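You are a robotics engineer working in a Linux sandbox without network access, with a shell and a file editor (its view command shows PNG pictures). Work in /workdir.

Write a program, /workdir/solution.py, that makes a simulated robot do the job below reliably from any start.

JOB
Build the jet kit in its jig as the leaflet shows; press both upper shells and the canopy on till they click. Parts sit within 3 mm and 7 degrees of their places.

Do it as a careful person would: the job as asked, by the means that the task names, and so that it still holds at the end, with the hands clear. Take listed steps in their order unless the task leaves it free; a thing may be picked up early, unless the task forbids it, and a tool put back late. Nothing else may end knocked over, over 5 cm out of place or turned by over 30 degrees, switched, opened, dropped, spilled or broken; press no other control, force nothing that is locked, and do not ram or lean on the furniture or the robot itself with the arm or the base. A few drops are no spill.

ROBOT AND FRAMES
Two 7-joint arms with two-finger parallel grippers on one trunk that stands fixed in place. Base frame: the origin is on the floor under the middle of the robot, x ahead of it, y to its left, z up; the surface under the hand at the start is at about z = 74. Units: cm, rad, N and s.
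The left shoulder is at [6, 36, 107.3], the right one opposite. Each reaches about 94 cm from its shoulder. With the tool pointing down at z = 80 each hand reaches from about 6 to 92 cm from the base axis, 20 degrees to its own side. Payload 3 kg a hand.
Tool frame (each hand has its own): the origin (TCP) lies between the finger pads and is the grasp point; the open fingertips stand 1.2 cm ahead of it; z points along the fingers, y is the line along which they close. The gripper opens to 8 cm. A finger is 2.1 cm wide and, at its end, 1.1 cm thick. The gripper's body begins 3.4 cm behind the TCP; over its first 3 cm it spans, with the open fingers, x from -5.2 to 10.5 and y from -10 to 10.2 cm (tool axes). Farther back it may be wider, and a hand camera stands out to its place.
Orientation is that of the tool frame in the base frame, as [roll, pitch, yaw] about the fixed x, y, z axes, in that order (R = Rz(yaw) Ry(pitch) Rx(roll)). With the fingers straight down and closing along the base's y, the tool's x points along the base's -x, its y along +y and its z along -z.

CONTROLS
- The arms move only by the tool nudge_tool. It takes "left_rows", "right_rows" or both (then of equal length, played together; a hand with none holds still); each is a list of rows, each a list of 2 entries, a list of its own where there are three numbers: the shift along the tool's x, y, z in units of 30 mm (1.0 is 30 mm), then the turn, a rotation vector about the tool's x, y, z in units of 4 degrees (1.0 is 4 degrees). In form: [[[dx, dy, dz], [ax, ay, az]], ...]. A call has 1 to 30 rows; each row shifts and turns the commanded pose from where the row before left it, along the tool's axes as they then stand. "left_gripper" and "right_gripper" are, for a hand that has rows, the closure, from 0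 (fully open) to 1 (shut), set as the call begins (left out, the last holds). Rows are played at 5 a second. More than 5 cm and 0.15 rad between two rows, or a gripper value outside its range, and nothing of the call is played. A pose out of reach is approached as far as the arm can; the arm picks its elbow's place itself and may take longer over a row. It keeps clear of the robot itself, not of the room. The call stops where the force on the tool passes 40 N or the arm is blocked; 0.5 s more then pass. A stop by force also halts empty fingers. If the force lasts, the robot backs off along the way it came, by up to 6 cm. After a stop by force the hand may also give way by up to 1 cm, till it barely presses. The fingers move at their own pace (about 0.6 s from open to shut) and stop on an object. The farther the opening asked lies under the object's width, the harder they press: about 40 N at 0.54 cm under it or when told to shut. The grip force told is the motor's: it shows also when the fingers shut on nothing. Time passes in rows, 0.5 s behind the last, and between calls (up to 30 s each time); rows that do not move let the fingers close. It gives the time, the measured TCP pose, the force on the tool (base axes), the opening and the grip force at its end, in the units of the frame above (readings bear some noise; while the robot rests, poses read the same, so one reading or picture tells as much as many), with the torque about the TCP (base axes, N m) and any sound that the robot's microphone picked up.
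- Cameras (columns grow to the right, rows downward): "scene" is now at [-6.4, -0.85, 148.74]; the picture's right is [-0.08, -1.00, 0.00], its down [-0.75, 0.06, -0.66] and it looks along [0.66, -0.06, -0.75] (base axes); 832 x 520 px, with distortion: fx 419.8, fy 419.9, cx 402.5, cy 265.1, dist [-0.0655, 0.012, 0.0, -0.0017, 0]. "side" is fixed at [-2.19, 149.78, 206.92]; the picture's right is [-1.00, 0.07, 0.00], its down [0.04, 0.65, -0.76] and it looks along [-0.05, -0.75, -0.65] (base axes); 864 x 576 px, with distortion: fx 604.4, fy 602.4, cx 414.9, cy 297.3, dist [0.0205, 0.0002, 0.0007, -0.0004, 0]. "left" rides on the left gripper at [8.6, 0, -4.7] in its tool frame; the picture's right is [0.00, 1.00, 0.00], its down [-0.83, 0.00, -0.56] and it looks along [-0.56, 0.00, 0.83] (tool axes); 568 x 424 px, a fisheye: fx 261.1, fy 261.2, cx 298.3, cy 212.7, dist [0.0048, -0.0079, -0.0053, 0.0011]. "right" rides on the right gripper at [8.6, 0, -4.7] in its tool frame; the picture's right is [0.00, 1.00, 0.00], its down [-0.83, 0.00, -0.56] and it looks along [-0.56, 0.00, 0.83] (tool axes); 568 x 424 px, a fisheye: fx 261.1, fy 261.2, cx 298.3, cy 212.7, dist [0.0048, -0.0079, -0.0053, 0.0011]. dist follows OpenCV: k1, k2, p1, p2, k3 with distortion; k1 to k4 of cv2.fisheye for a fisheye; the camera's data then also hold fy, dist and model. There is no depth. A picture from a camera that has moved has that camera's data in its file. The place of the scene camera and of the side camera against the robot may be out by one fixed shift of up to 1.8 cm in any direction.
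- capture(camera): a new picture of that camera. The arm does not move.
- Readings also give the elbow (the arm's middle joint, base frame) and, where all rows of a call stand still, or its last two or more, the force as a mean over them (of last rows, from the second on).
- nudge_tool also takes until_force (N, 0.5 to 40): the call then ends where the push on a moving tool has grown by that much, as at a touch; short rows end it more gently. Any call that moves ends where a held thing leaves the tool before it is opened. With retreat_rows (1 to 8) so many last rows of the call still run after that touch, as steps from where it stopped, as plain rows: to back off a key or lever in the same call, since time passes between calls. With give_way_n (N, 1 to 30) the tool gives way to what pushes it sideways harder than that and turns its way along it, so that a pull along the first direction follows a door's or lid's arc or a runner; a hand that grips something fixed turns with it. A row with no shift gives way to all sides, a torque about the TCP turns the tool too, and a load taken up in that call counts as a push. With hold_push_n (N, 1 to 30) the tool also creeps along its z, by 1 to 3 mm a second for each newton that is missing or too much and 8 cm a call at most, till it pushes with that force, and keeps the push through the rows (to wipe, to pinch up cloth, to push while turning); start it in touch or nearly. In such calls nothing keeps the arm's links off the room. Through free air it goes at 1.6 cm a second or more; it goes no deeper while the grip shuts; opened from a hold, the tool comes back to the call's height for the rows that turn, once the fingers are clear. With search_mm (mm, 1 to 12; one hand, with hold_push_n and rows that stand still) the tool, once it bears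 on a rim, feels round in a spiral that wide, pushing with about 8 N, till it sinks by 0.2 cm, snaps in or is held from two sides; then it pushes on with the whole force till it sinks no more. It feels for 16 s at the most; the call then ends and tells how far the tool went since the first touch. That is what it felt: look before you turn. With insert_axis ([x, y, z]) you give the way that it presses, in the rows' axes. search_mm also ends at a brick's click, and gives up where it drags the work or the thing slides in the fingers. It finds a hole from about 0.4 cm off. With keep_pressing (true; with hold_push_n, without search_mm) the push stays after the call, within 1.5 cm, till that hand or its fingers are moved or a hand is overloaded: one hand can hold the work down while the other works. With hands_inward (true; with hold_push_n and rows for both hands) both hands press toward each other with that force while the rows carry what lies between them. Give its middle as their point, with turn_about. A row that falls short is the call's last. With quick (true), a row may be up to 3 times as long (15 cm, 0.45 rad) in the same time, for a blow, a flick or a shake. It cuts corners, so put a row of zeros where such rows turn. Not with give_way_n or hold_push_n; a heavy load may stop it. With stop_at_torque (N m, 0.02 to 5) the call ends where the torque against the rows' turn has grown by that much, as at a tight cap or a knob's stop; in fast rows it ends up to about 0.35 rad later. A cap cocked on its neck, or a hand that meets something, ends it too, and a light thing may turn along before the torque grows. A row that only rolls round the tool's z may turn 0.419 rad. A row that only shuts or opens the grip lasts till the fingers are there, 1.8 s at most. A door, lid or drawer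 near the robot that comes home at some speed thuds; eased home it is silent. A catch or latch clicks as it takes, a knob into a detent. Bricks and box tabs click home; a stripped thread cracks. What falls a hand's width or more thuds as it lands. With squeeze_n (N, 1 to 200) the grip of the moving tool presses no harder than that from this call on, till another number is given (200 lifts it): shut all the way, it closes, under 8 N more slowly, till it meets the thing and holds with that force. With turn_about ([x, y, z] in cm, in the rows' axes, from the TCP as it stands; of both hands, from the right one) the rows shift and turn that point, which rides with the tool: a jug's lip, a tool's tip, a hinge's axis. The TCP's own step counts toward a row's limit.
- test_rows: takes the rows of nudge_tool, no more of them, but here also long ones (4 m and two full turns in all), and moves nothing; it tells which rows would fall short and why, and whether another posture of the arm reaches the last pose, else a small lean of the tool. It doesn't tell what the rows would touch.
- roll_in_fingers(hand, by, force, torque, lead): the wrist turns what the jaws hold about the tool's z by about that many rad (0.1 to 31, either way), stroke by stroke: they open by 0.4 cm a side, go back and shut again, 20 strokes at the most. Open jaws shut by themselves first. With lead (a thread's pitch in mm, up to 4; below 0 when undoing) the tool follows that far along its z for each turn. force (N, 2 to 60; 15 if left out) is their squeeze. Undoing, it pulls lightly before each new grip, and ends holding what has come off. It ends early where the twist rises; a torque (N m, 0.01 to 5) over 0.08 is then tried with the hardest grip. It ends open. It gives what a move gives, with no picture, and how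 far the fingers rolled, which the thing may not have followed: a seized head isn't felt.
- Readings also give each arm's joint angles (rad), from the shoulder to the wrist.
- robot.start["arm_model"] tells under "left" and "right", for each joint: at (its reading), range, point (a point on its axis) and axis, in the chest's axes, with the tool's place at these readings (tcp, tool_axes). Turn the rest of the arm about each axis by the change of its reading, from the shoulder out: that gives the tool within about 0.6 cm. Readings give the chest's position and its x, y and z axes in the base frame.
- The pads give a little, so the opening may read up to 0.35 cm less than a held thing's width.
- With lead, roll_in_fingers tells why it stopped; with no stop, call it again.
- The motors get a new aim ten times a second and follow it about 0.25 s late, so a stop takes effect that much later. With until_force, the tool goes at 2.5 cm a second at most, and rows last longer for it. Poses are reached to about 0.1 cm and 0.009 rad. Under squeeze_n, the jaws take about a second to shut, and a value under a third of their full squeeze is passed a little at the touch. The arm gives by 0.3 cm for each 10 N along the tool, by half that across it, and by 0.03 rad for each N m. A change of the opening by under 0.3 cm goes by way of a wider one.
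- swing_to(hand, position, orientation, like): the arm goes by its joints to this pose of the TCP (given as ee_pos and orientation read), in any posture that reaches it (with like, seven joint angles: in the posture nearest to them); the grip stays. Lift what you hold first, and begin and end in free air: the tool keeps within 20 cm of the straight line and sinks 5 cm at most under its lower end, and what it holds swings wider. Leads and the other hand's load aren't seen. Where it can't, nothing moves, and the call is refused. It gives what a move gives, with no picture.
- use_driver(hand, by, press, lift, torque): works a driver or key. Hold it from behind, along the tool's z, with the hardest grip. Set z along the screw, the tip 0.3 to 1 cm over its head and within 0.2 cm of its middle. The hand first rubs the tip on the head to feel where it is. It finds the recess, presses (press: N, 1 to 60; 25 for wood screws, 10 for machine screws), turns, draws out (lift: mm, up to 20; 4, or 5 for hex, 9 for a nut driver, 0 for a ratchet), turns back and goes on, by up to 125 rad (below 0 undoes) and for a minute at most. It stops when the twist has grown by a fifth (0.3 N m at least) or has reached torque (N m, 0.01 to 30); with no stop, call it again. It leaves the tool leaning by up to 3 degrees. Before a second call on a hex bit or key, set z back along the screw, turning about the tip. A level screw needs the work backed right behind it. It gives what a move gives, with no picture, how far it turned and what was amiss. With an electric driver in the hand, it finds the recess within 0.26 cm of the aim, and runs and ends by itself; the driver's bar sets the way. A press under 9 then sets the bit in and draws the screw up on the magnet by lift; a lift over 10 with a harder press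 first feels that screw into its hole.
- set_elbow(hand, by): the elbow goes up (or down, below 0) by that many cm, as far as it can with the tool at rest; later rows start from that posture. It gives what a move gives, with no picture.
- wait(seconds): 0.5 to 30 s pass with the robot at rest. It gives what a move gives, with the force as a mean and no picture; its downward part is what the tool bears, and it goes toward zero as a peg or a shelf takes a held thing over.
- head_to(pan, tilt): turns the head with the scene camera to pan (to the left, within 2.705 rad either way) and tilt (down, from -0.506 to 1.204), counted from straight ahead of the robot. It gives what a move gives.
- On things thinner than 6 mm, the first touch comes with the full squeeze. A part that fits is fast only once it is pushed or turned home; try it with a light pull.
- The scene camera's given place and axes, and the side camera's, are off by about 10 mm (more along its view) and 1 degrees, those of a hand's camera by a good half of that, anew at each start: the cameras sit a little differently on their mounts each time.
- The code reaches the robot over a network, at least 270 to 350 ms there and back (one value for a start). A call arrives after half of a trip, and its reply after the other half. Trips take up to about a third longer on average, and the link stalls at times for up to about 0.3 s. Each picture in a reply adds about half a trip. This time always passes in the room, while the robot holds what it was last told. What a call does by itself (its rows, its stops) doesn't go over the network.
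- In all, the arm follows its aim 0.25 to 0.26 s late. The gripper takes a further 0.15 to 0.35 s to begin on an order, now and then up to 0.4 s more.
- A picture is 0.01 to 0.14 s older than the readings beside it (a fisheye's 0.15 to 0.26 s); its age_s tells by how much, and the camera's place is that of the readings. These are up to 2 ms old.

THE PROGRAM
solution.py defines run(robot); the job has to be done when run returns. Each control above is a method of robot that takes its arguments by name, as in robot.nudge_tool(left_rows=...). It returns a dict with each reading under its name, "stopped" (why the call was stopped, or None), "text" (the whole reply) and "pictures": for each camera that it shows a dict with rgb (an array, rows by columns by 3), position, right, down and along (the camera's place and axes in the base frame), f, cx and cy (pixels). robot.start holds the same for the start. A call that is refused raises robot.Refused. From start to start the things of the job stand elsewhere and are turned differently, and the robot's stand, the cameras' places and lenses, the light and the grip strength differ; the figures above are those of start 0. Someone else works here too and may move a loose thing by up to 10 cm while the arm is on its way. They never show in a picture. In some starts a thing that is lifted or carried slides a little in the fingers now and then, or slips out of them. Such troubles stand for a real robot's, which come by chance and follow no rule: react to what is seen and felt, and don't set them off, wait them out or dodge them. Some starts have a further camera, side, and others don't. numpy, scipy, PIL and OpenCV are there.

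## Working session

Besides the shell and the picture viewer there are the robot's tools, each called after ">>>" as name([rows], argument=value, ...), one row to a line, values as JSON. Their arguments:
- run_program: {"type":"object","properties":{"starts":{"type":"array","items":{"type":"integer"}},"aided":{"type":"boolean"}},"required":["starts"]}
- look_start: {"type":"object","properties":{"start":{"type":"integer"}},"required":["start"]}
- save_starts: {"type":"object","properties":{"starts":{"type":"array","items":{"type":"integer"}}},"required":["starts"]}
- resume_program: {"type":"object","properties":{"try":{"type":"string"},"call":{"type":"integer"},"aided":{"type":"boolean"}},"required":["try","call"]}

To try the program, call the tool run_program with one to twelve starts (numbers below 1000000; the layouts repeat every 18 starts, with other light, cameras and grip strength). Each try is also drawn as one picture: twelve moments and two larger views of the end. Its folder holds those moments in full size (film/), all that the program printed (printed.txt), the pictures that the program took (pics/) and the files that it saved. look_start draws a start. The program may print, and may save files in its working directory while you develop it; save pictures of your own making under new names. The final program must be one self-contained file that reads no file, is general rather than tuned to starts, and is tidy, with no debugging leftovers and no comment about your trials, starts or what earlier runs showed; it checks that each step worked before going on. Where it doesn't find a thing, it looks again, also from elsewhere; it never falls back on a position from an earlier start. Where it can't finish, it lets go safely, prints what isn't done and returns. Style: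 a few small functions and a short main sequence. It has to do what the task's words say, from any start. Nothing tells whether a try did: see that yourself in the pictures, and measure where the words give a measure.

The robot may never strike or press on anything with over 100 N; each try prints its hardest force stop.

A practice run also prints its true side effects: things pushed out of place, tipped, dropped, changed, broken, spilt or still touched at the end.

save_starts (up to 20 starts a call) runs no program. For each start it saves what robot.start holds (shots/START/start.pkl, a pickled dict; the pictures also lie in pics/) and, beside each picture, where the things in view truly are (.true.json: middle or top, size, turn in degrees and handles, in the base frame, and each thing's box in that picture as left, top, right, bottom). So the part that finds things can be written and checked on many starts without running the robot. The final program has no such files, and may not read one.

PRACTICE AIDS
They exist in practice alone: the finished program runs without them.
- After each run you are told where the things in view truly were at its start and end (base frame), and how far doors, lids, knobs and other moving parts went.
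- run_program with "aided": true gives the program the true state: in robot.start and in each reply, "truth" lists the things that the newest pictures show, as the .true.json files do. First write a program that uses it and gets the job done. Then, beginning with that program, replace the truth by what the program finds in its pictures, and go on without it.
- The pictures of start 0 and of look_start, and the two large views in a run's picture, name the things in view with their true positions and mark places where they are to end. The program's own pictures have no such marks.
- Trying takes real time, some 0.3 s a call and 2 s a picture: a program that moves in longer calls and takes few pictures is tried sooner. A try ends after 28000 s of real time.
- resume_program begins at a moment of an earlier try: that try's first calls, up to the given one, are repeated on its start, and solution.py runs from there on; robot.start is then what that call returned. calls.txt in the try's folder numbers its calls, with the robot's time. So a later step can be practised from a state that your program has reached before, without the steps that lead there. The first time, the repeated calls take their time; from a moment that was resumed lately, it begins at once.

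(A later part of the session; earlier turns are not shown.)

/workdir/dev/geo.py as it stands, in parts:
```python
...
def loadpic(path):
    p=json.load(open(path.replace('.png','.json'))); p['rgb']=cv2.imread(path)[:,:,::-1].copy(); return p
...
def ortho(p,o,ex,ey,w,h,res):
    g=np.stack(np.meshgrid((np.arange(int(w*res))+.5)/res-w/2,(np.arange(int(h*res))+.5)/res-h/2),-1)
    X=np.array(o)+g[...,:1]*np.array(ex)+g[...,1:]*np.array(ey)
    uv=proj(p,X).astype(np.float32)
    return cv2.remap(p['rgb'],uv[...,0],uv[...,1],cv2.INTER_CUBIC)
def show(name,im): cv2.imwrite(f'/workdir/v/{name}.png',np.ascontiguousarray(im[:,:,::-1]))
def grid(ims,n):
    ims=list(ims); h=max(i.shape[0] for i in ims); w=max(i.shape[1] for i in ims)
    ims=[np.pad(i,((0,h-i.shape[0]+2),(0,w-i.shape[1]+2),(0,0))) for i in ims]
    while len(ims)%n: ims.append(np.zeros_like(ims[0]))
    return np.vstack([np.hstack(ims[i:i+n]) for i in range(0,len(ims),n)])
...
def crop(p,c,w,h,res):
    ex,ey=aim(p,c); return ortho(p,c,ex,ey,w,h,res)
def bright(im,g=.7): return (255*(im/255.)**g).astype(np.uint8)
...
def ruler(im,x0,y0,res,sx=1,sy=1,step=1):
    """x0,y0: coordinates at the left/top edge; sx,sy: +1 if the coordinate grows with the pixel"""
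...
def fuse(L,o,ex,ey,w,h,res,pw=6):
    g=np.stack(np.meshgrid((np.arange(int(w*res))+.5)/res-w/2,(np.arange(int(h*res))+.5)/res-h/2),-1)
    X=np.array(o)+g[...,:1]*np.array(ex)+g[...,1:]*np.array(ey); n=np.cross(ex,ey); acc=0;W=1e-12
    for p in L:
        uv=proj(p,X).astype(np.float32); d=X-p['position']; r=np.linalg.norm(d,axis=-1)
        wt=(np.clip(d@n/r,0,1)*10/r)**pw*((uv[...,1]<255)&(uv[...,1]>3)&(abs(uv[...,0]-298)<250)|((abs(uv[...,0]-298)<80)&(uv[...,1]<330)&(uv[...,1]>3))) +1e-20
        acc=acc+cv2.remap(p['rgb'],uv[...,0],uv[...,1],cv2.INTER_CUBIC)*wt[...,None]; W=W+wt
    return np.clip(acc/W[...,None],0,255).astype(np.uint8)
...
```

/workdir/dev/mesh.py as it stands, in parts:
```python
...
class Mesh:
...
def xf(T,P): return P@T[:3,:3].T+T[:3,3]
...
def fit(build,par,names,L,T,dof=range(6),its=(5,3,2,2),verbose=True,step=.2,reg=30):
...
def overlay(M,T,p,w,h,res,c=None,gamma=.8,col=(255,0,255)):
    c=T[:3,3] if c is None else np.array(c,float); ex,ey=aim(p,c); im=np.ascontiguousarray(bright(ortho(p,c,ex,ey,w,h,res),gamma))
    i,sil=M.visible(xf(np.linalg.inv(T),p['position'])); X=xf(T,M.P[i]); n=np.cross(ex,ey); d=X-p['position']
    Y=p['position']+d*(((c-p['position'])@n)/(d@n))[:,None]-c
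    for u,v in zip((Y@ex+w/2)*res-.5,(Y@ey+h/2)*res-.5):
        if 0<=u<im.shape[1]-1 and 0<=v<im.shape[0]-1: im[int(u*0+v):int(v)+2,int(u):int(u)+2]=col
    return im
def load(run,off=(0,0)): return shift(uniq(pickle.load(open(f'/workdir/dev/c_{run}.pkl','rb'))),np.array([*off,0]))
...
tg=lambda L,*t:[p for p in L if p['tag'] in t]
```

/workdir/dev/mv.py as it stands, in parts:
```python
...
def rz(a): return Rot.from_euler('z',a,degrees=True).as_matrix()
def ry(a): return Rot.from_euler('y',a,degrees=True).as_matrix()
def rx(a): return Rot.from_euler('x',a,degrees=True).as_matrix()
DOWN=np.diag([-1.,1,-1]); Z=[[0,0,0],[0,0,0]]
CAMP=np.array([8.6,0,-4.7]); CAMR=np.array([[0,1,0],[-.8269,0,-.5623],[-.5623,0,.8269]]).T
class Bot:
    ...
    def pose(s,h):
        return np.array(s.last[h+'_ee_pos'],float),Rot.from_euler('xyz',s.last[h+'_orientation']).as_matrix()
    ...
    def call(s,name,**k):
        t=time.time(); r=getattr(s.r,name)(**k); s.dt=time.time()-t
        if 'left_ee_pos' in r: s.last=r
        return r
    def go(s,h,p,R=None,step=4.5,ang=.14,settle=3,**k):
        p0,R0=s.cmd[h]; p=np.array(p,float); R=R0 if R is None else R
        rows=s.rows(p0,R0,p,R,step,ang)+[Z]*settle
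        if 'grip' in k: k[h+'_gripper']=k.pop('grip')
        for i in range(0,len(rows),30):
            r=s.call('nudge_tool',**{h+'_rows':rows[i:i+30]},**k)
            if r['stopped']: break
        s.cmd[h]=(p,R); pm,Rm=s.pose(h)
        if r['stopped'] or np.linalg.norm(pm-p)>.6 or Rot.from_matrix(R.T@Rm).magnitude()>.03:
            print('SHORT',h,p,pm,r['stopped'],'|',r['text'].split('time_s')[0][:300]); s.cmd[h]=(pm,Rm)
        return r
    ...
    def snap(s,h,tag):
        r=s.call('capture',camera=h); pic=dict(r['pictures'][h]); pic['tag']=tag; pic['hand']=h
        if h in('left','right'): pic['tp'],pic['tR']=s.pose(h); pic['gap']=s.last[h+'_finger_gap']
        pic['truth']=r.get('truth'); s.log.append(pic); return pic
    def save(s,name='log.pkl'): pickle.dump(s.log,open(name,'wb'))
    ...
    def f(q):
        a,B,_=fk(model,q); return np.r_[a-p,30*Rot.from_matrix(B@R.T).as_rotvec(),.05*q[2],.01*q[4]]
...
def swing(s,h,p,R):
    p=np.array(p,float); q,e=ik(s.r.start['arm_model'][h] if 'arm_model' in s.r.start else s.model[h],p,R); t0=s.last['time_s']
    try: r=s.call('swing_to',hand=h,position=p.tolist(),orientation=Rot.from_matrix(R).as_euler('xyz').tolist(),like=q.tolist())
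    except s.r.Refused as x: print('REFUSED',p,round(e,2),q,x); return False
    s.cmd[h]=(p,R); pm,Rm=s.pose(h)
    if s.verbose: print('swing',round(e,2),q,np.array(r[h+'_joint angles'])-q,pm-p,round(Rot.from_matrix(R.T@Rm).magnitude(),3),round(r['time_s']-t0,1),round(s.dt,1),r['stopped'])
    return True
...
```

View /workdir/v/a.png

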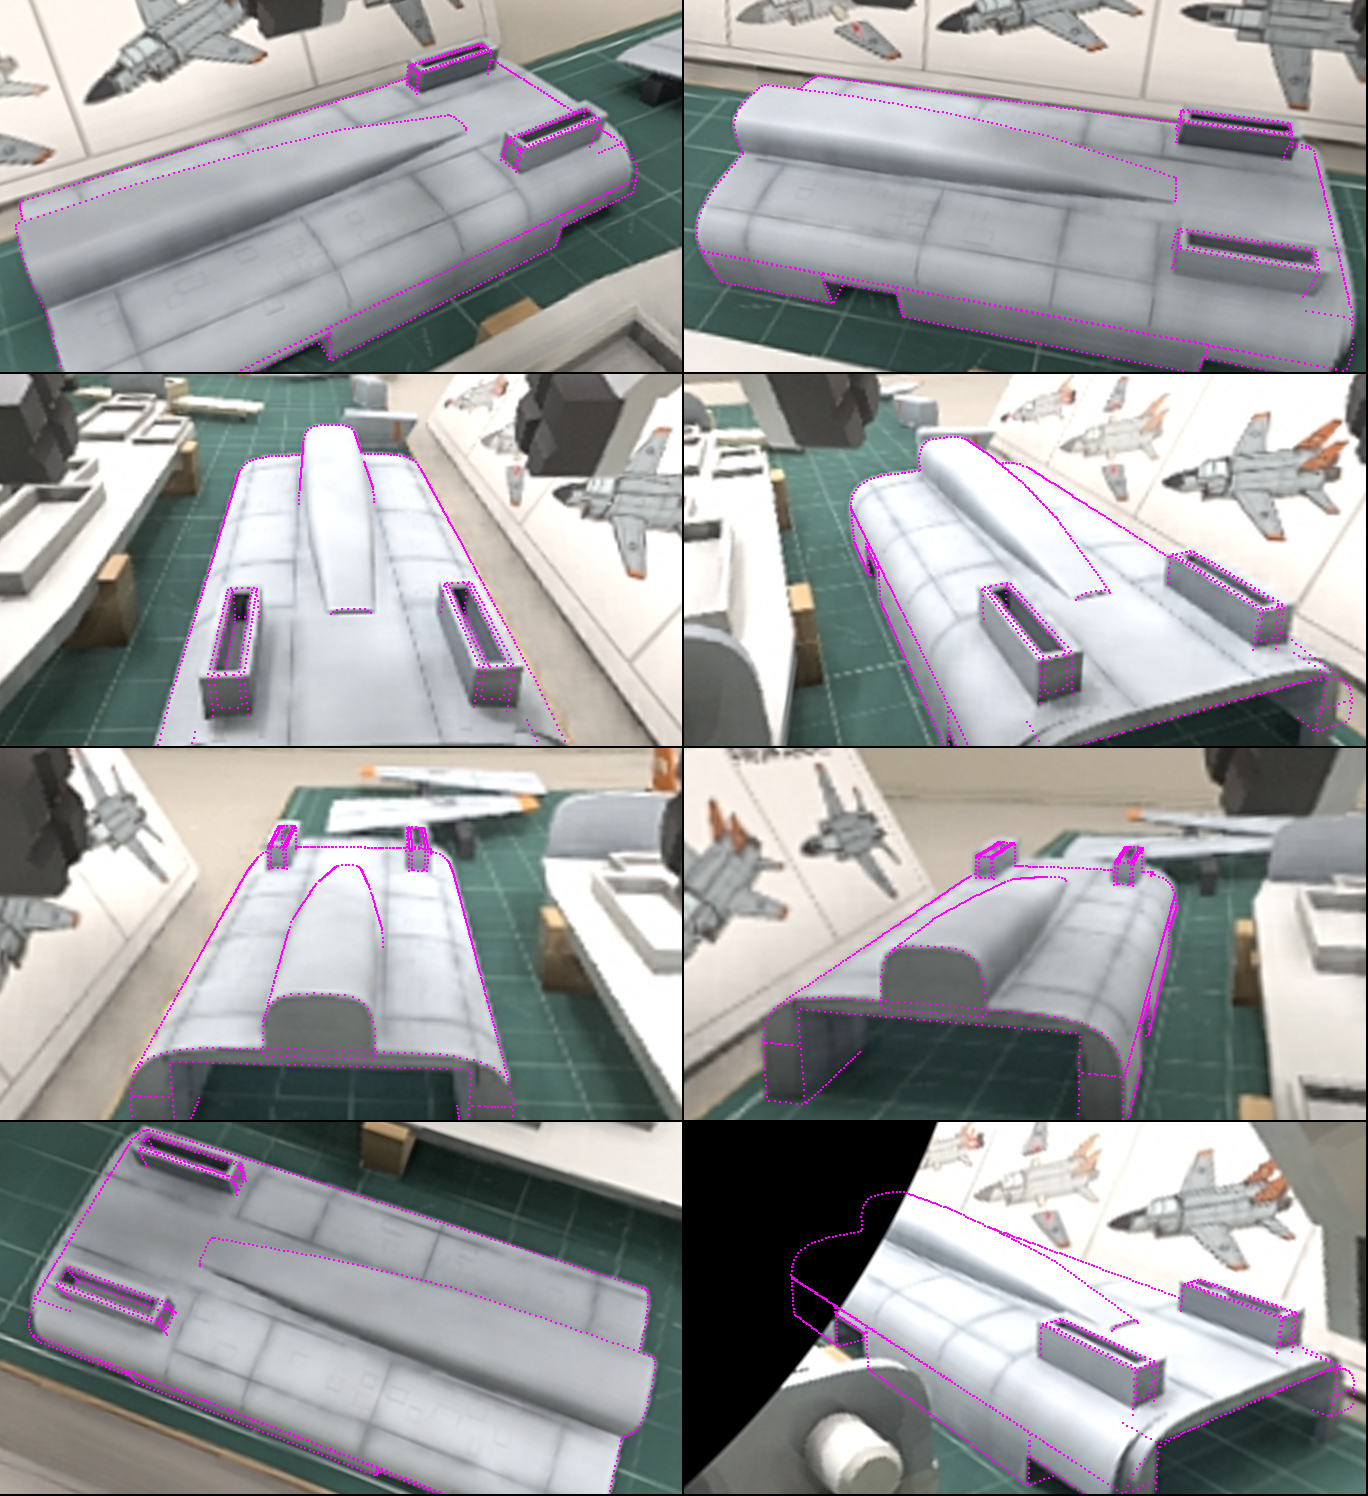

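```bash
cd /workdir
cat > dev/x0.py <<'E'
def Tm(p,R=None,yaw=0):
    T=np.eye(4); T[:3,:3]=rz(yaw) if R is None else R; T[:3,3]=p; return T
def txt(r): return r['text'].split('time_s')[0][:260].replace('\n',' ')
def travel(b,h,T,up=90):
    p0,R0=b.cmd[h]
    if p0[2]<up-.5: b.go(h,[p0[0],p0[1],up],settle=0)
    p=T[:3,3]
    assert b.swing(h,[p[0],p[1],max(up,p[2])],T[:3,:3])
def exact(b,h,p,n=4,tol=.03):
    for i in range(n):
        e=b.pose(h)[0]-p
        if np.linalg.norm(e[:2])<tol: break
        b.go(h,b.cmd[h][0]-e,settle=1)
    return b.pose(h)[0]-p
def truth(b,h,name):
    r=b.call('capture',camera=h); return [(t['centre'],t['yaw'],t['tilt']) for t in r['truth'] if t['name']==name]
def grasp(p,yaw=0,lean=0,roll=0): return Tm(p,rz(yaw)@ry(lean)@rx(roll)@DOWN)
def pick(b,h,T,gap,sq=200):
    travel(b,h,T); p=T[:3,3]
    b.go(h,p+[0,0,3],grip=1-gap/8); b.go(h,p,step=1); e=exact(b,h,p)
    r=b.go(h,b.cmd[h][0],grip=1,squeeze_n=sq,settle=5); M=Tm(*b.pose(h))
    print('pick',e,'gap',r[h+'_finger_gap'],r[h+'_grasp_force'],r[h+'_force'],txt(r)); b.go(h,p+[0,0,4],step=2); return M
E
cat > /tmp/x.py <<'E'
def run(robot):
    b=Bot(robot); h='left'; J=Tm([65.5,0,75],yaw=-90)
    b.swing('right',[35,-50,100],DOWN)
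    P=Tm([56.5,39,74],yaw=-143); G=grasp([0,0,1.8],180)
    M=pick(b,h,P@G,4,15); D=J@Tm([-8.59,0,2.6])@G; p=D[:3,3]; travel(b,h,D); b.go(h,p+[0,0,1.2])
    for off in[(0,0),(.1,0),(.2,0),(.3,0),(0,.1),(0,.2),(0,.3),(-.1,0),(-.2,0),(0,-.1),(0,-.2)]:
        q=p+[*off,.8]; b.go(h,q); e=exact(b,h,q); t0=b.last['time_s']
        r=b.go(h,b.cmd[h][0]-[0,0,1.2],step=.15,until_force=4,settle=0)
        print(off,e,'->',b.pose(h)[0]-p,r[h+'_force'],round(r['time_s']-t0,1)); b.go(h,b.cmd[h][0]+[0,0,1])
    for off in[(.25,0),(0,.25),(-.2,-.2)]:
        q=p+[*off,.6]; b.go(h,q); e=exact(b,h,q); t0=b.last['time_s']
        r=b.call('nudge_tool',left_rows=[Z]*3,hold_push_n=8,search_mm=4); b.cmd[h]=b.pose(h)
        print(off,e,'->',b.pose(h)[0]-p,r[h+'_force'],round(r['time_s']-t0,1),round(b.dt,1),txt(r),truth(b,h,'nose ballast')); b.go(h,b.cmd[h][0]+[0,0,1])
E
sed -i "s/print('SHORT',h,p,pm,r\['stopped'\],'|',r\['text'\].split('time_s')\[0\]\[:300\]); s.cmd/('until_force' in k and r['stopped']) or print('SHORT',h,p,pm,r['stopped'],'|',r['text'].split('time_s')[0][:300]); s.cmd/" dev/mv.py
cat dev/mv.py dev/x0.py /tmp/x.py > solution.py
```

```text
(no output)
```

>>> run_program(starts=[0], aided=true)

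```text
start 0: the program ran to its end; ended at 174 s after 97 calls; force stops 1, the hardest at 41 N; side effects: kit weight is still touched; picture: runs/009_start0/film.png
truly, at the start (base frame, cm): nose ballast middle [56.5, 39.0, 74.7], turned -143.0 degrees; cockpit tub middle [46.5, -14.3, 75.0], turned 83.0 degrees; ejection seat middle [47.3, 2.3, 75.5], turned -3.0 degrees; ejection seat middle [47.2, -8.3, 75.5], turned -111.0 degrees; air intake middle [64.4, 16.6, 76.1], turned -160.0 degrees; jet engine middle [54.5, -11.2, 76.0], turned -180.0 degrees; exhaust nozzle middle [53.0, -29.1, 76.1], turned 18.0 degrees; port kit wing middle [72.8, -31.0, 76.7], turned -90.0 degrees; tail fin middle [52.5, -41.9, 77.9], turned -90.0 degrees; air intake middle [57.7, 7.2, 76.1], turned -148.0 degrees; jet engine middle [54.5, -21.0, 76.0], turned -180.0 degrees; exhaust nozzle middle [53.0, -34.9, 76.1], turned 18.0 degrees; starboard kit wing middle [71.7, -41.0, 76.7], turned -90.0 degrees; tail fin middle [57.3, -41.9, 77.9], turned -90.0 degrees; spar carrier middle [72.7, 22.0, 76.2], turned -90.0 degrees; tailplane middle [71.9, 35.8, 75.9], turned -151.0 degrees
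truly, at the end (base frame, cm): nose ballast middle [65.7, 8.3, 79.3], turned -90.0 degrees; cockpit tub middle [46.5, -14.3, 75.0], turned 83.0 degrees; ejection seat middle [47.3, 2.3, 75.5], turned -3.0 degrees; ejection seat middle [47.2, -8.3, 75.5], turned -111.0 degrees; air intake middle [64.5, 16.2, 76.1], turned -160.0 degrees; jet engine middle [54.5, -11.6, 76.0], turned 0.0 degrees; exhaust nozzle middle [53.0, -29.5, 76.1], turned 168.0 degrees; port kit wing middle [72.8, -31.4, 76.7], turned -90.0 degrees; tail fin middle [52.5, -42.3, 77.9], turned -90.0 degrees; air intake middle [57.8, 6.8, 76.1], turned -148.0 degrees; jet engine middle [54.5, -21.4, 76.0], turned 0.0 degrees; exhaust nozzle middle [53.0, -35.3, 76.1], turned 178.0 degrees; starboard kit wing middle [71.7, -41.4, 76.7], turned -90.0 degrees; tail fin middle [57.3, -42.3, 77.9], turned -90.0 degrees; spar carrier middle [72.8, 21.6, 76.2], turned -90.0 degrees; tailplane middle [72.0, 35.4, 75.9], turned -151.0 degrees
SHORT left [56.41 39.05 75.42] [56.59 38.95 76.16] None | 
SHORT left [56.41 39.03 75.45] [56.58 38.98 76.14] None | 
SHORT left [56.5 39.  75.8] [56.63 38.93 76.14] stopped in row 2 (left hand): the force on the tool passed its limit at 41 N (the readings are from after the stop); the commanded pose is now the measured one | 
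pick [ 0.13 -0.07  0.34] gap 1.72 12.0 [0.3, -0.4, 4.4] 
(0, 0) [ 0.02 -0.02  0.01] -> [0.1  0.06 0.69] [0.8, 0.1, 0.3] 1.6
(0.1, 0) [-0.02 -0.01  0.  ] -> [0.13 0.04 0.7 ] [-0.4, 0.8, -0.1] 1.6
(0.2, 0) [ 0.03  0.   -0.04] -> [0.22 0.01 0.74] [0.3, 0.9, 0.3] 1.6
(0.3, 0) [ 0.05 -0.09  0.03] -> [ 0.36 -0.09  0.82] [0.0, 0.3, 1.0] 1.5
(0, 0.1) [-0.02 -0.01 -0.04] -> [-0.01  0.12  0.63] [0.2, 0.6, -0.8] 1.4
(0, 0.2) [-0.03  0.06 -0.04] -> [0.03 0.3  0.34] [-0.3, -0.7, 0.8] 2.1
(0, 0.3) [-0.01  0.02 -0.03] -> [0.   0.29 0.58] [0.2, -2.5, -0.9] 1.6
(-0.1, 0) [0.   0.03 0.03] -> [-0.08  0.1   0.32] [-0.3, 1.0, 0.5] 1.9
(-0.2, 0) [-0.01  0.01  0.03] -> [-0.18  0.07  0.67] [1.8, 0.3, 0.8] 1.6
(0, -0.1) [0.02 0.02 0.02] -> [ 0.15 -0.08  0.8 ] [-0.4, 0.5, -0.5] 1.3
(0, -0.2) [-0.02 -0.02 -0.02] -> [-0.03 -0.21  0.78] [0.1, -0.6, 0.8] 1.4
(0.25, 0) [-0.01 -0.01  0.08] -> [-0.09 -0.29 -0.12] [-0.4, 2.7, 7.6] 17.1 20.6  [([65.4, 8.3, 78.3], -90.0, 1)]
(0, 0.25) [ 0.01  0.02 -0.05] -> [ 0.09  0.47 -0.26] [-0.9, -0.1, 2.7] 3.2 3.1  [([65.6, 9.0, 78.2], -89.0, 1)]
(-0.2, -0.2) [-0.06  0.1  -0.03] -> [ 0.13 -0.33 -0.11] [-0.1, 0.4, 2.6] 8.1 10.6  [([65.6, 8.3, 78.4], -90.0, 1)]
```

```bash
cd /workdir
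sed -i 's/G=grasp(\[0,0,1.8\],180)/G=grasp([0,0,2.35],180)/; s/M=pick(b,h,P@G,4,15)/M=pick(b,h,P@G,2.8,15)/; s/for off in\[(.25,0),(0,.25),(-.2,-.2)\]/for off in[(.2,0),(0,.2),(-.15,-.15)]/; s/(.3,0),(0,.1),(0,.2),(0,.3),/(.15,0),(0,.1),(0,.2),(0,.15),/' /tmp/x.py
cat dev/mv.py dev/x0.py /tmp/x.py > solution.py
```

```text
(no output)
```

>>> run_program(starts=[0], aided=true)

```text
start 0: the program ran to its end; ended at 180 s after 93 calls; force stops 0; side effects: kit weight is still touched; picture: runs/010_start0/film.png
truly, at the start (base frame, cm): nose ballast middle [56.5, 39.0, 74.7], turned -143.0 degrees; cockpit tub middle [46.5, -14.3, 75.0], turned 83.0 degrees; ejection seat middle [47.3, 2.3, 75.5], turned -3.0 degrees; ejection seat middle [47.2, -8.3, 75.5], turned -111.0 degrees; air intake middle [64.4, 16.6, 76.1], turned -160.0 degrees; jet engine middle [54.5, -11.2, 76.0], turned -180.0 degrees; exhaust nozzle middle [53.0, -29.1, 76.1], turned 18.0 degrees; port kit wing middle [72.8, -31.0, 76.7], turned -90.0 degrees; tail fin middle [52.5, -41.9, 77.9], turned -90.0 degrees; air intake middle [57.7, 7.2, 76.1], turned -148.0 degrees; jet engine middle [54.5, -21.0, 76.0], turned -180.0 degrees; exhaust nozzle middle [53.0, -34.9, 76.1], turned 18.0 degrees; starboard kit wing middle [71.7, -41.0, 76.7], turned -90.0 degrees; tail fin middle [57.3, -41.9, 77.9], turned -90.0 degrees; spar carrier middle [72.7, 22.0, 76.2], turned -90.0 degrees; tailplane middle [71.9, 35.8, 75.9], turned -151.0 degrees
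truly, at the end (base frame, cm): nose ballast middle [65.3, 8.6, 79.5], turned -90.0 degrees; cockpit tub middle [46.5, -14.3, 75.0], turned 83.0 degrees; ejection seat middle [47.3, 2.3, 75.5], turned -3.0 degrees; ejection seat middle [47.2, -8.3, 75.5], turned -111.0 degrees; air intake middle [64.1, 16.4, 76.1], turned -160.0 degrees; jet engine middle [54.3, -11.4, 76.0], turned -180.0 degrees; exhaust nozzle middle [52.9, -29.3, 76.1], turned 177.0 degrees; port kit wing middle [72.7, -31.1, 76.7], turned -90.0 degrees; tail fin middle [52.4, -42.1, 77.9], turned -90.0 degrees; air intake middle [57.4, 7.0, 76.1], turned -147.0 degrees; jet engine middle [54.3, -21.2, 76.0], turned -180.0 degrees; exhaust nozzle middle [52.9, -35.1, 76.1], turned 178.0 degrees; starboard kit wing middle [71.6, -41.1, 76.7], turned -90.0 degrees; tail fin middle [57.2, -42.1, 77.9], turned -90.0 degrees; spar carrier middle [72.3, 21.9, 76.2], turned -90.0 degrees; tailplane middle [71.5, 35.7, 75.9], turned -151.0 degrees
pick [-0.06  0.06  0.02] gap 1.74 12.0 [0.5, 0.3, 0.3] 
(0, 0) [-0.01 -0.02  0.05] -> [-0.03 -0.05  0.  ] [0.9, -0.3, -0.1] 2.4
(0.1, 0) [ 0.   -0.03  0.04] -> [ 0.09 -0.05  0.29] [0.0, 0.2, -0.5] 2.2
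(0.2, 0) [ 0.   -0.01  0.02] -> [ 0.21 -0.03  0.36] [-0.8, -0.6, 0.3] 1.8
(0.15, 0) [-0.03  0.08 -0.01] -> [ 0.13 -0.03  0.  ] [-1.4, 0.3, 0.4] 2.5
(0, 0.1) [ 0.04 -0.08 -0.03] -> [ 0.07  0.02 -0.03] [-0.2, -0.1, 0.2] 2.7
(0, 0.2) [ 0.    0.02 -0.05] -> [ 0.    0.14 -0.01] [-0.1, -0.6, 0.5] 2.6
(0, 0.15) [ 0.    0.02 -0.03] -> [-0.06  0.14 -0.02] [-0.5, -0.1, 0.3] 2.5
(-0.1, 0) [-0.02 -0.02  0.08] -> [-0.07 -0.04 -0.02] [0.0, 0.7, 0.0] 2.5
(-0.2, 0) [ 0.03 -0.04 -0.02] -> [-0.11  0.01 -0.01] [-0.4, 0.4, 0.5] 2.5
(0, -0.1) [-0.01  0.02  0.02] -> [-0.05 -0.04 -0.01] [0.2, 0.5, 0.2] 2.3
(0, -0.2) [ 0.05 -0.03  0.02] -> [ 0.01 -0.11  0.31] [-0.1, 1.9, 1.0] 2.3
(0.2, 0) [-0.04  0.01 -0.03] -> [-0.1   0.44 -0.59] [-1.2, 0.0, 2.3] 12.4 14.4  [([65.4, 8.8, 78.4], -90.0, 5)]
(0, 0.2) [-0.04  0.09  0.02] -> [-0.33  0.26 -0.63] [-1.3, -0.3, 1.7] 8.6 9.7  [([65.2, 8.6, 78.4], -90.0, 3)]
(-0.15, -0.15) [0.02 0.01 0.07] -> [-0.28  0.17 -0.65] [-1.4, 0.9, 1.2] 13.8 18.0  [([65.2, 8.5, 78.5], -90.0, 5)]
```

```bash
cd /workdir/dev
cat > /tmp/a.py <<'E'
import sys; sys.path.insert(0,'/workdir/dev')
from m_shell import *
L=load('006_start15',(-15,5))+load('008_start12',(-10,5))[:23]+load('007_start12',(-10,5))
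J=pose([65.5,0,75],-90)
print(len(L),set(p['tag'] for p in L))
L10=load('007_start10',(-20,10))
hi=[p for p in L if p['along'][2]<-.75]
a=ruler(bright(fuse(hi,xf(J,np.array([16,0,0])),J[:3,0],-J[:3,1],68,40,21,10),.8),16-34,20,21,1,-1,2)
b=ruler(bright(fuse([p for p in L10 if p['along'][2]<-.6],xf(J,np.array([-22,0,0])),J[:3,0],-J[:3,1],40,40,21,10),.8),-42,20,21,1,-1,2)
show('a',a); show('b',b)
E
python3 /tmp/a.py
```

```text
99 {'near', 'hi', 'nozzle', 'fromnose', 'pwing', 'fromtail', 'rear', 'swing', 'fin', 'engine', 'top'}
```

View /workdir/v/a.png

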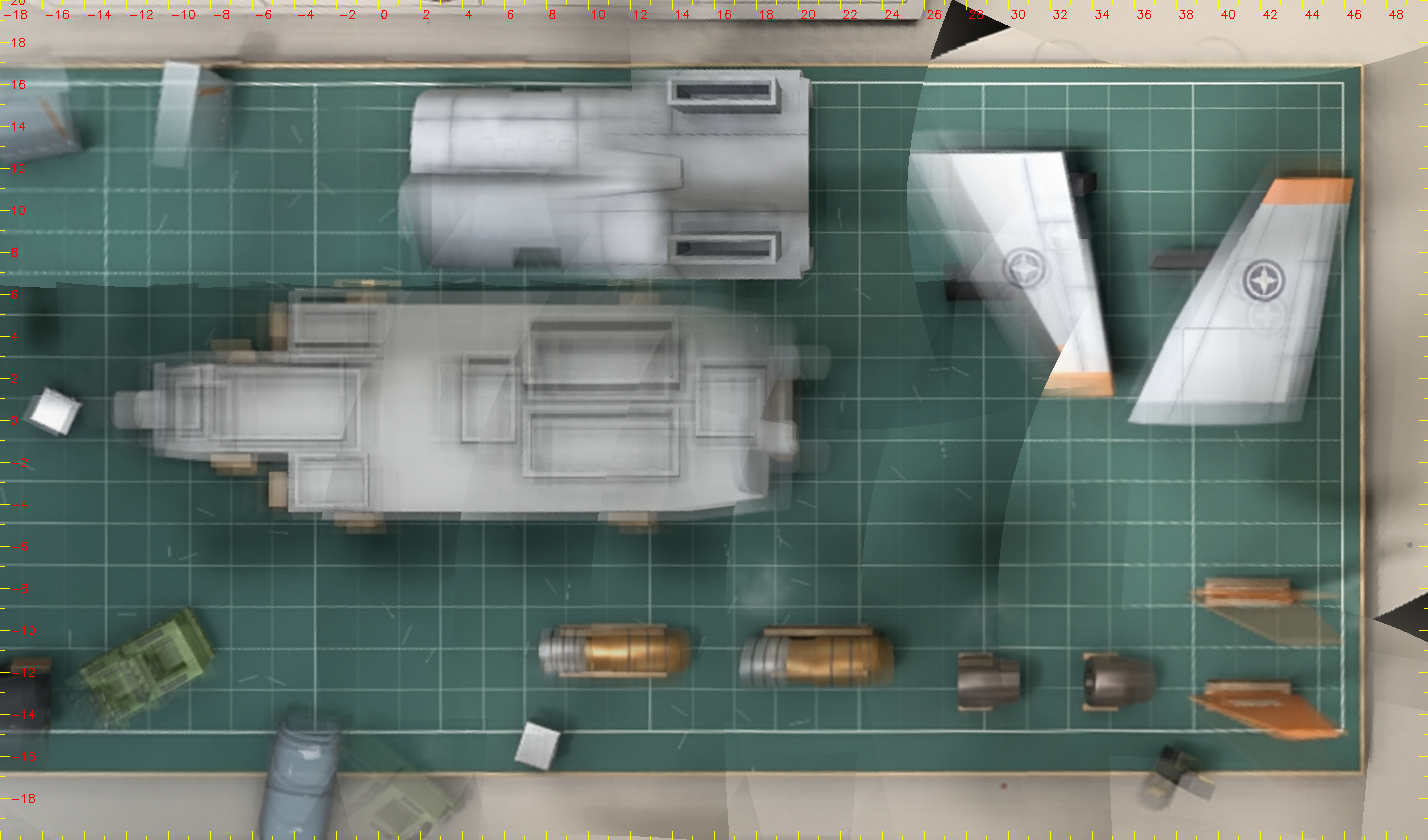

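View /workdir/v/b.png

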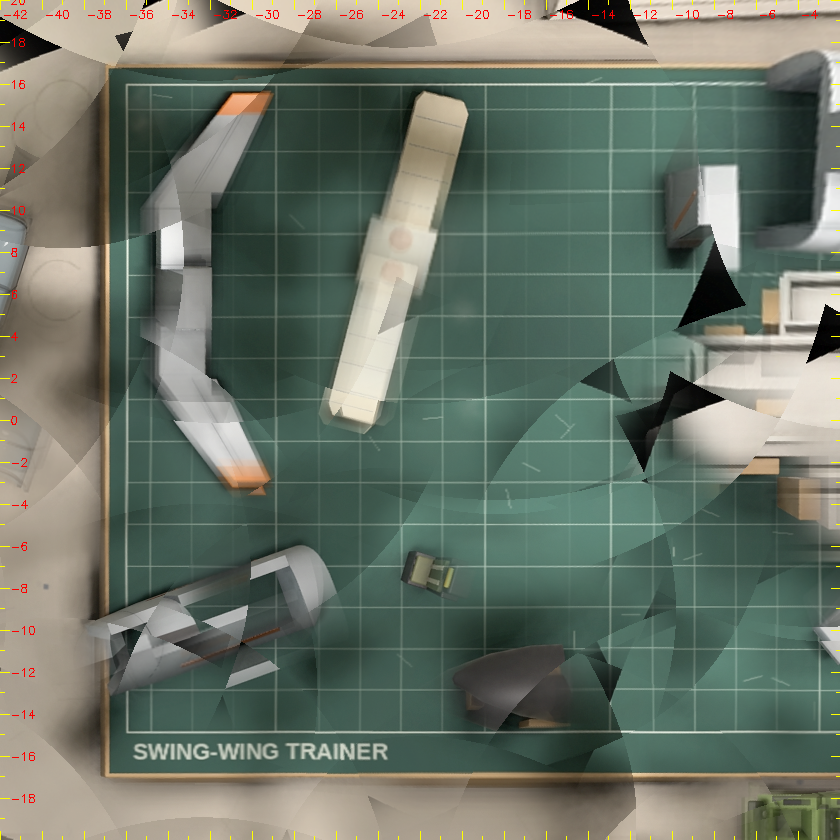

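```bash
cd /workdir/dev
cat > /tmp/a.py <<'E'
import sys; sys.path.insert(0,'/workdir/dev')
from m_shell import *
ims=[]
for c in('scene','left','side'):
    p=loadpic(f'/workdir/shots/0/pics/000_{c}.png')
    ims.append(ruler(bright(ortho(p,[51,35,76],[0,-1,0],[-1,0,0],22,18,21)),46,60,21,-1,-1,2))
show('a',grid(ims,3))
E
python3 /tmp/a.py
```

```text
(no output)
```

View /workdir/v/a.png

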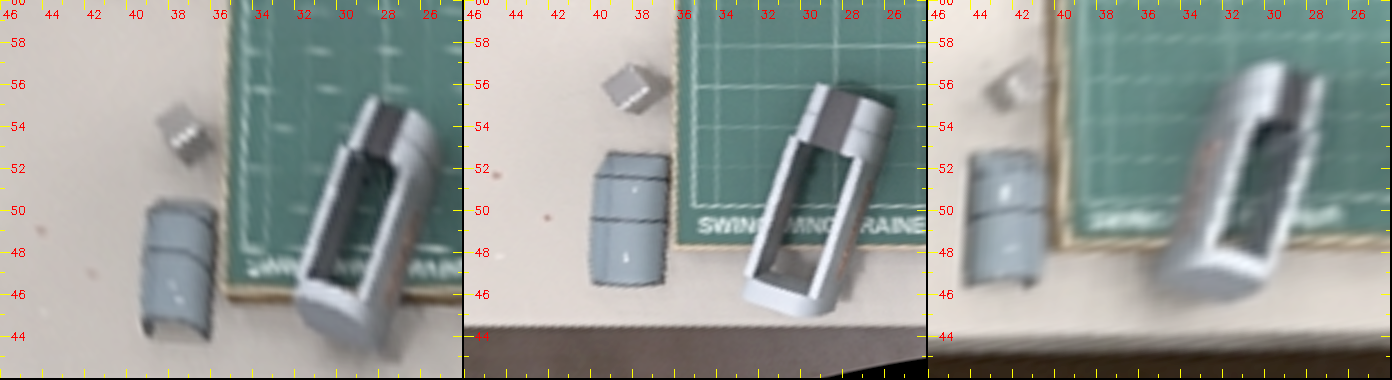

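```bash
cd /workdir; cat >> dev/x0.py <<'E'
import sys; sys.path.insert(0,'/workdir/dev')
J=Tm([65.5,0,75],yaw=-90)
def view(b,h,t,d,az,tilt,tag=''):
    R=rz(az)@ry(34.2-tilt)@DOWN; p=np.array(t,float)-d*(R@CAMR)[:,2]-R@CAMP
    travel(b,h,Tm(p,R)); b.go(h,p); return b.snap(h,tag)
def use(b,h):
    o='left' if h=='right' else 'right'; s=1 if o=='left' else -1
    if abs(b.cmd[o][0][1]-50*s)>1: travel(b,o,Tm([35,50*s,100],DOWN))
def snd(r): return ' SOUND:'+str(r.get('sound')) if r.get('sound') else (' '+txt(r) if 'click' in r['text'] else '')
def insert(b,h,D,ax,eng,force=4,back=2.5):
    ax=np.array(ax,float); p=D[:3,3]; travel(b,h,Tm(p-ax*(eng+back),D[:3,:3]),92); b.go(h,p-ax*(eng+back),step=3)
    u=np.cross(ax,[1,0,0] if abs(ax[0])<.5 else [0,1,0]); v=np.cross(ax,u)
    for off in[(0,0),(1,0),(0,1),(-1,0),(0,-1),(1,1),(-1,1),(-1,-1),(1,-1)]:
        q=p-ax*(eng+.25)+.14*(off[0]*u+off[1]*v); b.go(h,q,step=1)
        for i in range(4):
            e=b.pose(h)[0]-q; e-=ax*(e@ax)
            if np.linalg.norm(e)<.035: break
            b.go(h,b.cmd[h][0]-e,settle=1)
        r=b.go(h,b.cmd[h][0]+ax*(eng+.8),step=.15,until_force=force,settle=0); d=b.pose(h)[0]-p
        print('  try',off,d,r[h+'_force'],snd(r))
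        if -d@ax<max(eng-.2,eng*.6): return
        b.go(h,b.cmd[h][0]-ax*.5,settle=0)
def push(b,h,ax,f,far=1.5):
    p=b.pose(h)[0]; r=b.go(h,b.cmd[h][0]+np.array(ax)*far,step=.1,until_force=f,settle=0); print('  push',f,b.pose(h)[0]-p,r[h+'_force'],snd(r))
def release(b,h,more=.5,out=(0,0,4)):
    g=b.last[h+'_finger_gap']; r=b.go(h,b.cmd[h][0],grip=max(0,1-(g+more)/8),settle=4); print('  open',r[h+'_finger_gap'],r[h+'_force'],snd(r))
    r=b.go(h,b.cmd[h][0]+out,step=1)
def report(b,h,name,p):
    T=truth(b,h,name)
    for c,y,t in T:
        if np.linalg.norm(np.array(c)-p)<7: print('  true',(np.linalg.inv(J)@[*c,1])[:3],y,t)
def job(b,h,name,P,G,gap,D,eng,ax=(0,0,-1),sq=15,after=None,**k):
    use(b,h); print(name,'call',len(CALLS)); pick(b,h,P@G,gap,sq); D=J@D@G
    insert(b,h,D,ax,eng,**k)
    if after: after()
    release(b,h); report(b,h,name,D[:3,3])
CALLS=[]
_c=Bot.call
def _call(s,name,**k): CALLS.append(name); return _c(s,name,**k)
Bot.call=_call
E
cat > /tmp/x.py <<'E'
def run(robot):
    b=Bot(robot); L,R='left','right'; d=2.6
    def org(x,y,z,yaw,dx): return Tm([x,y,z],yaw=yaw)@Tm([dx,0,0])
    job(b,R,'cockpit tub',Tm([46.5,-14.3,74],yaw=83),grasp([0,0,2.35],0),3.6,Tm([-4,0,d]),.35)
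    job(b,L,'nose ballast',Tm([56.5,39,74],yaw=-143),grasp([0,0,2.35],180),2.8,Tm([-8.59,0,d]),.36)
    job(b,R,'ejection seat',Tm([47.3,2.3,74],yaw=-3),grasp([.25,0,2.8],0),2.4,Tm([-5.3,0,d+.25]),1.3)
    job(b,R,'ejection seat',Tm([47.2,-8.3,74],yaw=-111),grasp([.25,0,2.8],180),2.4,Tm([-2.5,0,d+.25]),1.3)
    job(b,L,'air intake',org(64.4,16.6,75,-160,.46),grasp([0,0,2.9],180),2.6,Tm([-1.91,3.09,d]),.3)
    job(b,L,'air intake',org(57.7,7.2,75,-148,.46),grasp([0,0,2.9],180),2.6,Tm([-1.91,-3.09,d]),.3)
    job(b,R,'jet engine',Tm([54.5,-11.17,75],yaw=-90),grasp([0,0,2.05],90),7.9,Tm([11,1.7,d]),.6)
    job(b,R,'jet engine',Tm([54.5,-20.97,75],yaw=-90),grasp([0,0,2.05],90),7.9,Tm([11,-1.7,d]),.6)
    job(b,L,'tailplane',org(71.9,35.8,75,-151,-1.43),grasp([0,0,2.25],180),3.6,Tm([16.65,0,d]),.3)
    job(b,L,'spar carrier',Tm([72.7,22,75],yaw=-90),grasp([0,0,2.8],180),4,Tm([5.39,0,d]),.45)
    for a in[(0,45),(-60,40),(-120,30)]: view(b,L,(J@[0,0,3,1])[:3],17,*a,'jet')
    view(b,L,(J@[12,0,3,1])[:3],17,0,40,'jet')
    for a in[(0,0),(0,35),(-60,40),(60,40),(180,25)]: view(b,L,[50,34,75],17,*a,'shell')
    b.save(); print(len(CALLS))
E
cat dev/mv.py dev/x0.py /tmp/x.py > solution.py
```

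```text
(no output)
```

>>> run_program(starts=[0], aided=true)

```text
start 0: the program ran to its end; ended at 463 s after 230 calls; force stops 0; side effects: none; picture: runs/011_start0/film.png
truly, at the start (base frame, cm): nose ballast middle [56.5, 39.0, 74.7], turned -143.0 degrees; cockpit tub middle [46.5, -14.3, 75.0], turned 83.0 degrees; ejection seat middle [47.3, 2.3, 75.5], turned -3.0 degrees; ejection seat middle [47.2, -8.3, 75.5], turned -111.0 degrees; air intake middle [64.4, 16.6, 76.1], turned -160.0 degrees; jet engine middle [54.5, -11.2, 76.0], turned -180.0 degrees; exhaust nozzle middle [53.0, -29.1, 76.1], turned 18.0 degrees; port kit wing middle [72.8, -31.0, 76.7], turned -90.0 degrees; tail fin middle [52.5, -41.9, 77.9], turned -90.0 degrees; air intake middle [57.7, 7.2, 76.1], turned -148.0 degrees; jet engine middle [54.5, -21.0, 76.0], turned -180.0 degrees; exhaust nozzle middle [53.0, -34.9, 76.1], turned 18.0 degrees; starboard kit wing middle [71.7, -41.0, 76.7], turned -90.0 degrees; tail fin middle [57.3, -41.9, 77.9], turned -90.0 degrees; spar carrier middle [72.7, 22.0, 76.2], turned -90.0 degrees; tailplane middle [71.9, 35.8, 75.9], turned -151.0 degrees
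truly, at the end (base frame, cm): nose ballast middle [65.5, 8.6, 78.3], turned -90.0 degrees; cockpit tub middle [65.5, 4.0, 78.6], turned -90.0 degrees; ejection seat middle [65.5, 5.3, 79.5], turned -90.0 degrees; ejection seat middle [65.5, 2.5, 79.5], turned -90.0 degrees; air intake middle [68.6, 2.4, 78.7], turned -90.0 degrees; jet engine middle [67.3, -11.0, 78.6], turned 177.0 degrees; exhaust nozzle middle [53.0, -29.1, 76.1], turned 18.0 degrees; port kit wing middle [72.8, -31.0, 76.7], turned -90.0 degrees; tail fin middle [52.5, -41.9, 77.9], turned -90.0 degrees; air intake middle [62.4, 2.3, 78.7], turned -90.0 degrees; jet engine middle [63.9, -11.0, 78.6], turned 172.0 degrees; exhaust nozzle middle [53.0, -34.9, 76.1], turned 18.0 degrees; starboard kit wing middle [71.7, -41.0, 76.7], turned -90.0 degrees; tail fin middle [57.3, -41.9, 77.9], turned -90.0 degrees; spar carrier middle [65.5, -5.4, 78.8], turned -90.0 degrees; tailplane middle [65.5, -18.1, 78.5], turned -90.0 degrees
cockpit tub call 1
pick [ 0.   -0.02 -0.13] gap 2.53 11.7 [0.2, 1.0, 0.0] 
  try (0, 0) [ 0.04  0.06 -0.13] [0.0, -0.2, -0.4] 
  open 3.01 [0.5, 0.4, -0.6] 
  true [-4.1  0.   3.6] -90.0 0
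nose ballast call 17
pick [-0.03 -0.1  -0.1 ] gap 1.73 11.6 [-0.8, -0.2, 0.5] 
  try (0, 0) [0.02 0.06 0.02] [-0.4, 0.7, 1.1] 
  open 2.23 [0.1, -0.2, 0.3] 
  true [-8.7  0.   3.3] -90.0 0
ejection seat call 39
pick [0.01  0.033 0.01 ] gap 1.34 12.2 [-0.2, 0.9, 0.0] 
  try (0, 0) [-0.02  0.    0.11] [0.5, -0.1, 0.4] 
  open 1.86 [-0.6, -0.1, -0.5] 
  true [-5.3  0.   4.5] -90.0 0
ejection seat call 60
pick [-0.    -0.027 -0.08 ] gap 1.31 12.0 [0.3, 1.0, 0.0] 
  try (0, 0) [ 0.02 -0.08  0.07] [0.7, 0.1, 0.2] 
  open 1.83 [0.2, 0.8, 1.1] 
  true [-5.3  0.   4.5] -90.0 0
  true [-2.5  0.   4.5] -90.0 0
air intake call 80
pick [ 0.022 -0.053 -0.02 ] gap 1.43 11.9 [0.3, -0.2, -0.2] 
  try (0, 0) [ 0.03 -0.04  0.11] [-0.7, -0.6, 0.4] 
  open 2.39 [-0.4, -0.3, -0.4] 
  true [-2.4  3.1  3.7] -90.0 0
air intake call 99
pick [0.01  0.114 0.07 ] gap 1.41 12.1 [-0.6, -0.3, -0.2] 
  try (0, 0) [0.09 0.02 0.1 ] [-0.3, -0.9, -0.3] 
  open 2.09 [-1.0, -0.6, -0.1] 
  true [-2.3  3.1  3.7] -90.0 0
  true [-2.3 -3.   3.7] -90.0 0
jet engine call 120
pick [-0.03  0.03 -0.08] gap 6.56 12.1 [0.5, -0.6, 0.9] 
  try (0, 0) [-0.01  0.03 -0.09] [0.5, 0.2, 0.0] 
  open 7.55 [0.5, 0.3, -0.6] 
  true [11.   1.7  3.6] 139.0 90
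jet engine call 138
pick [0.   0.07 0.05] gap 6.53 12.3 [0.3, -0.8, -0.1] 
  try (0, 0) [0.02 0.02 0.02] [0.4, 0.5, 0.2] 
  open 7.04 [-0.3, -0.4, -0.1] 
  true [11.   1.7  3.6] 163.0 90
  true [11.  -1.7  3.6] 137.0 90
tailplane call 161
pick [ 0.019 -0.003  0.01 ] gap 2.33 11.8 [0.0, 0.3, 0.4] 
  try (0, 0) [ 0.   -0.09  0.01] [0.0, -0.5, 0.9] 
  open 2.82 [-0.6, 0.1, 0.5] 
  true [18.1  0.   3.6] -90.0 3
spar carrier call 179
pick [-0.01 -0.02 -0.02] gap 2.73 11.6 [0.5, -0.1, -0.3] 
  try (0, 0) [-0.01  0.    0.26] [0.2, 0.2, 0.3] 
  open 3.2 [-0.2, 0.2, -0.3] 
  true [5.4 0.  3.8] -90.0 0
230
```

```bash
cd /workdir/dev
python3 cal.py 011_start0; cat > /tmp/a.py <<'E'
import sys; sys.path.insert(0,'/workdir/dev')
from m_shell import *
L=load('011_start0'); S=pickle.load(open('shell.pkl','rb')); P=tg(L,'shell'); ims=[]
for n,f,T in(('front',front,pose([51,28.9,75],163)),('canopy',canopy,pose([49.7,39.2,74],178))):
    q,T=fit(f,S[n][0],[],P,T,its=(14,9,6,4,2,2)); ims.append(overlay(Mesh(f(q)),T,P[1],14,10,24))
show('a',grid([bright(crop(p,[65.5,-2,78],26,17,26)) for p in tg(L,'jet')]+[np.hstack(ims)],2))
E
python3 /tmp/a.py
```

```text
2896 coh [0.836 0.778] e [-0.243 -0.162 -0.062] [-0.459 -0.399 -0.003] m [-0.781  0.988  0.   ] mad px 0.201408236136786
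sup 0.60 pos [50.941 29.154 75.008] rpy [  0.1   0.1 161.6]
sup 0.64 pos [50.041 39.42  73.966] rpy [  0.8  -0.4 177.2]
```

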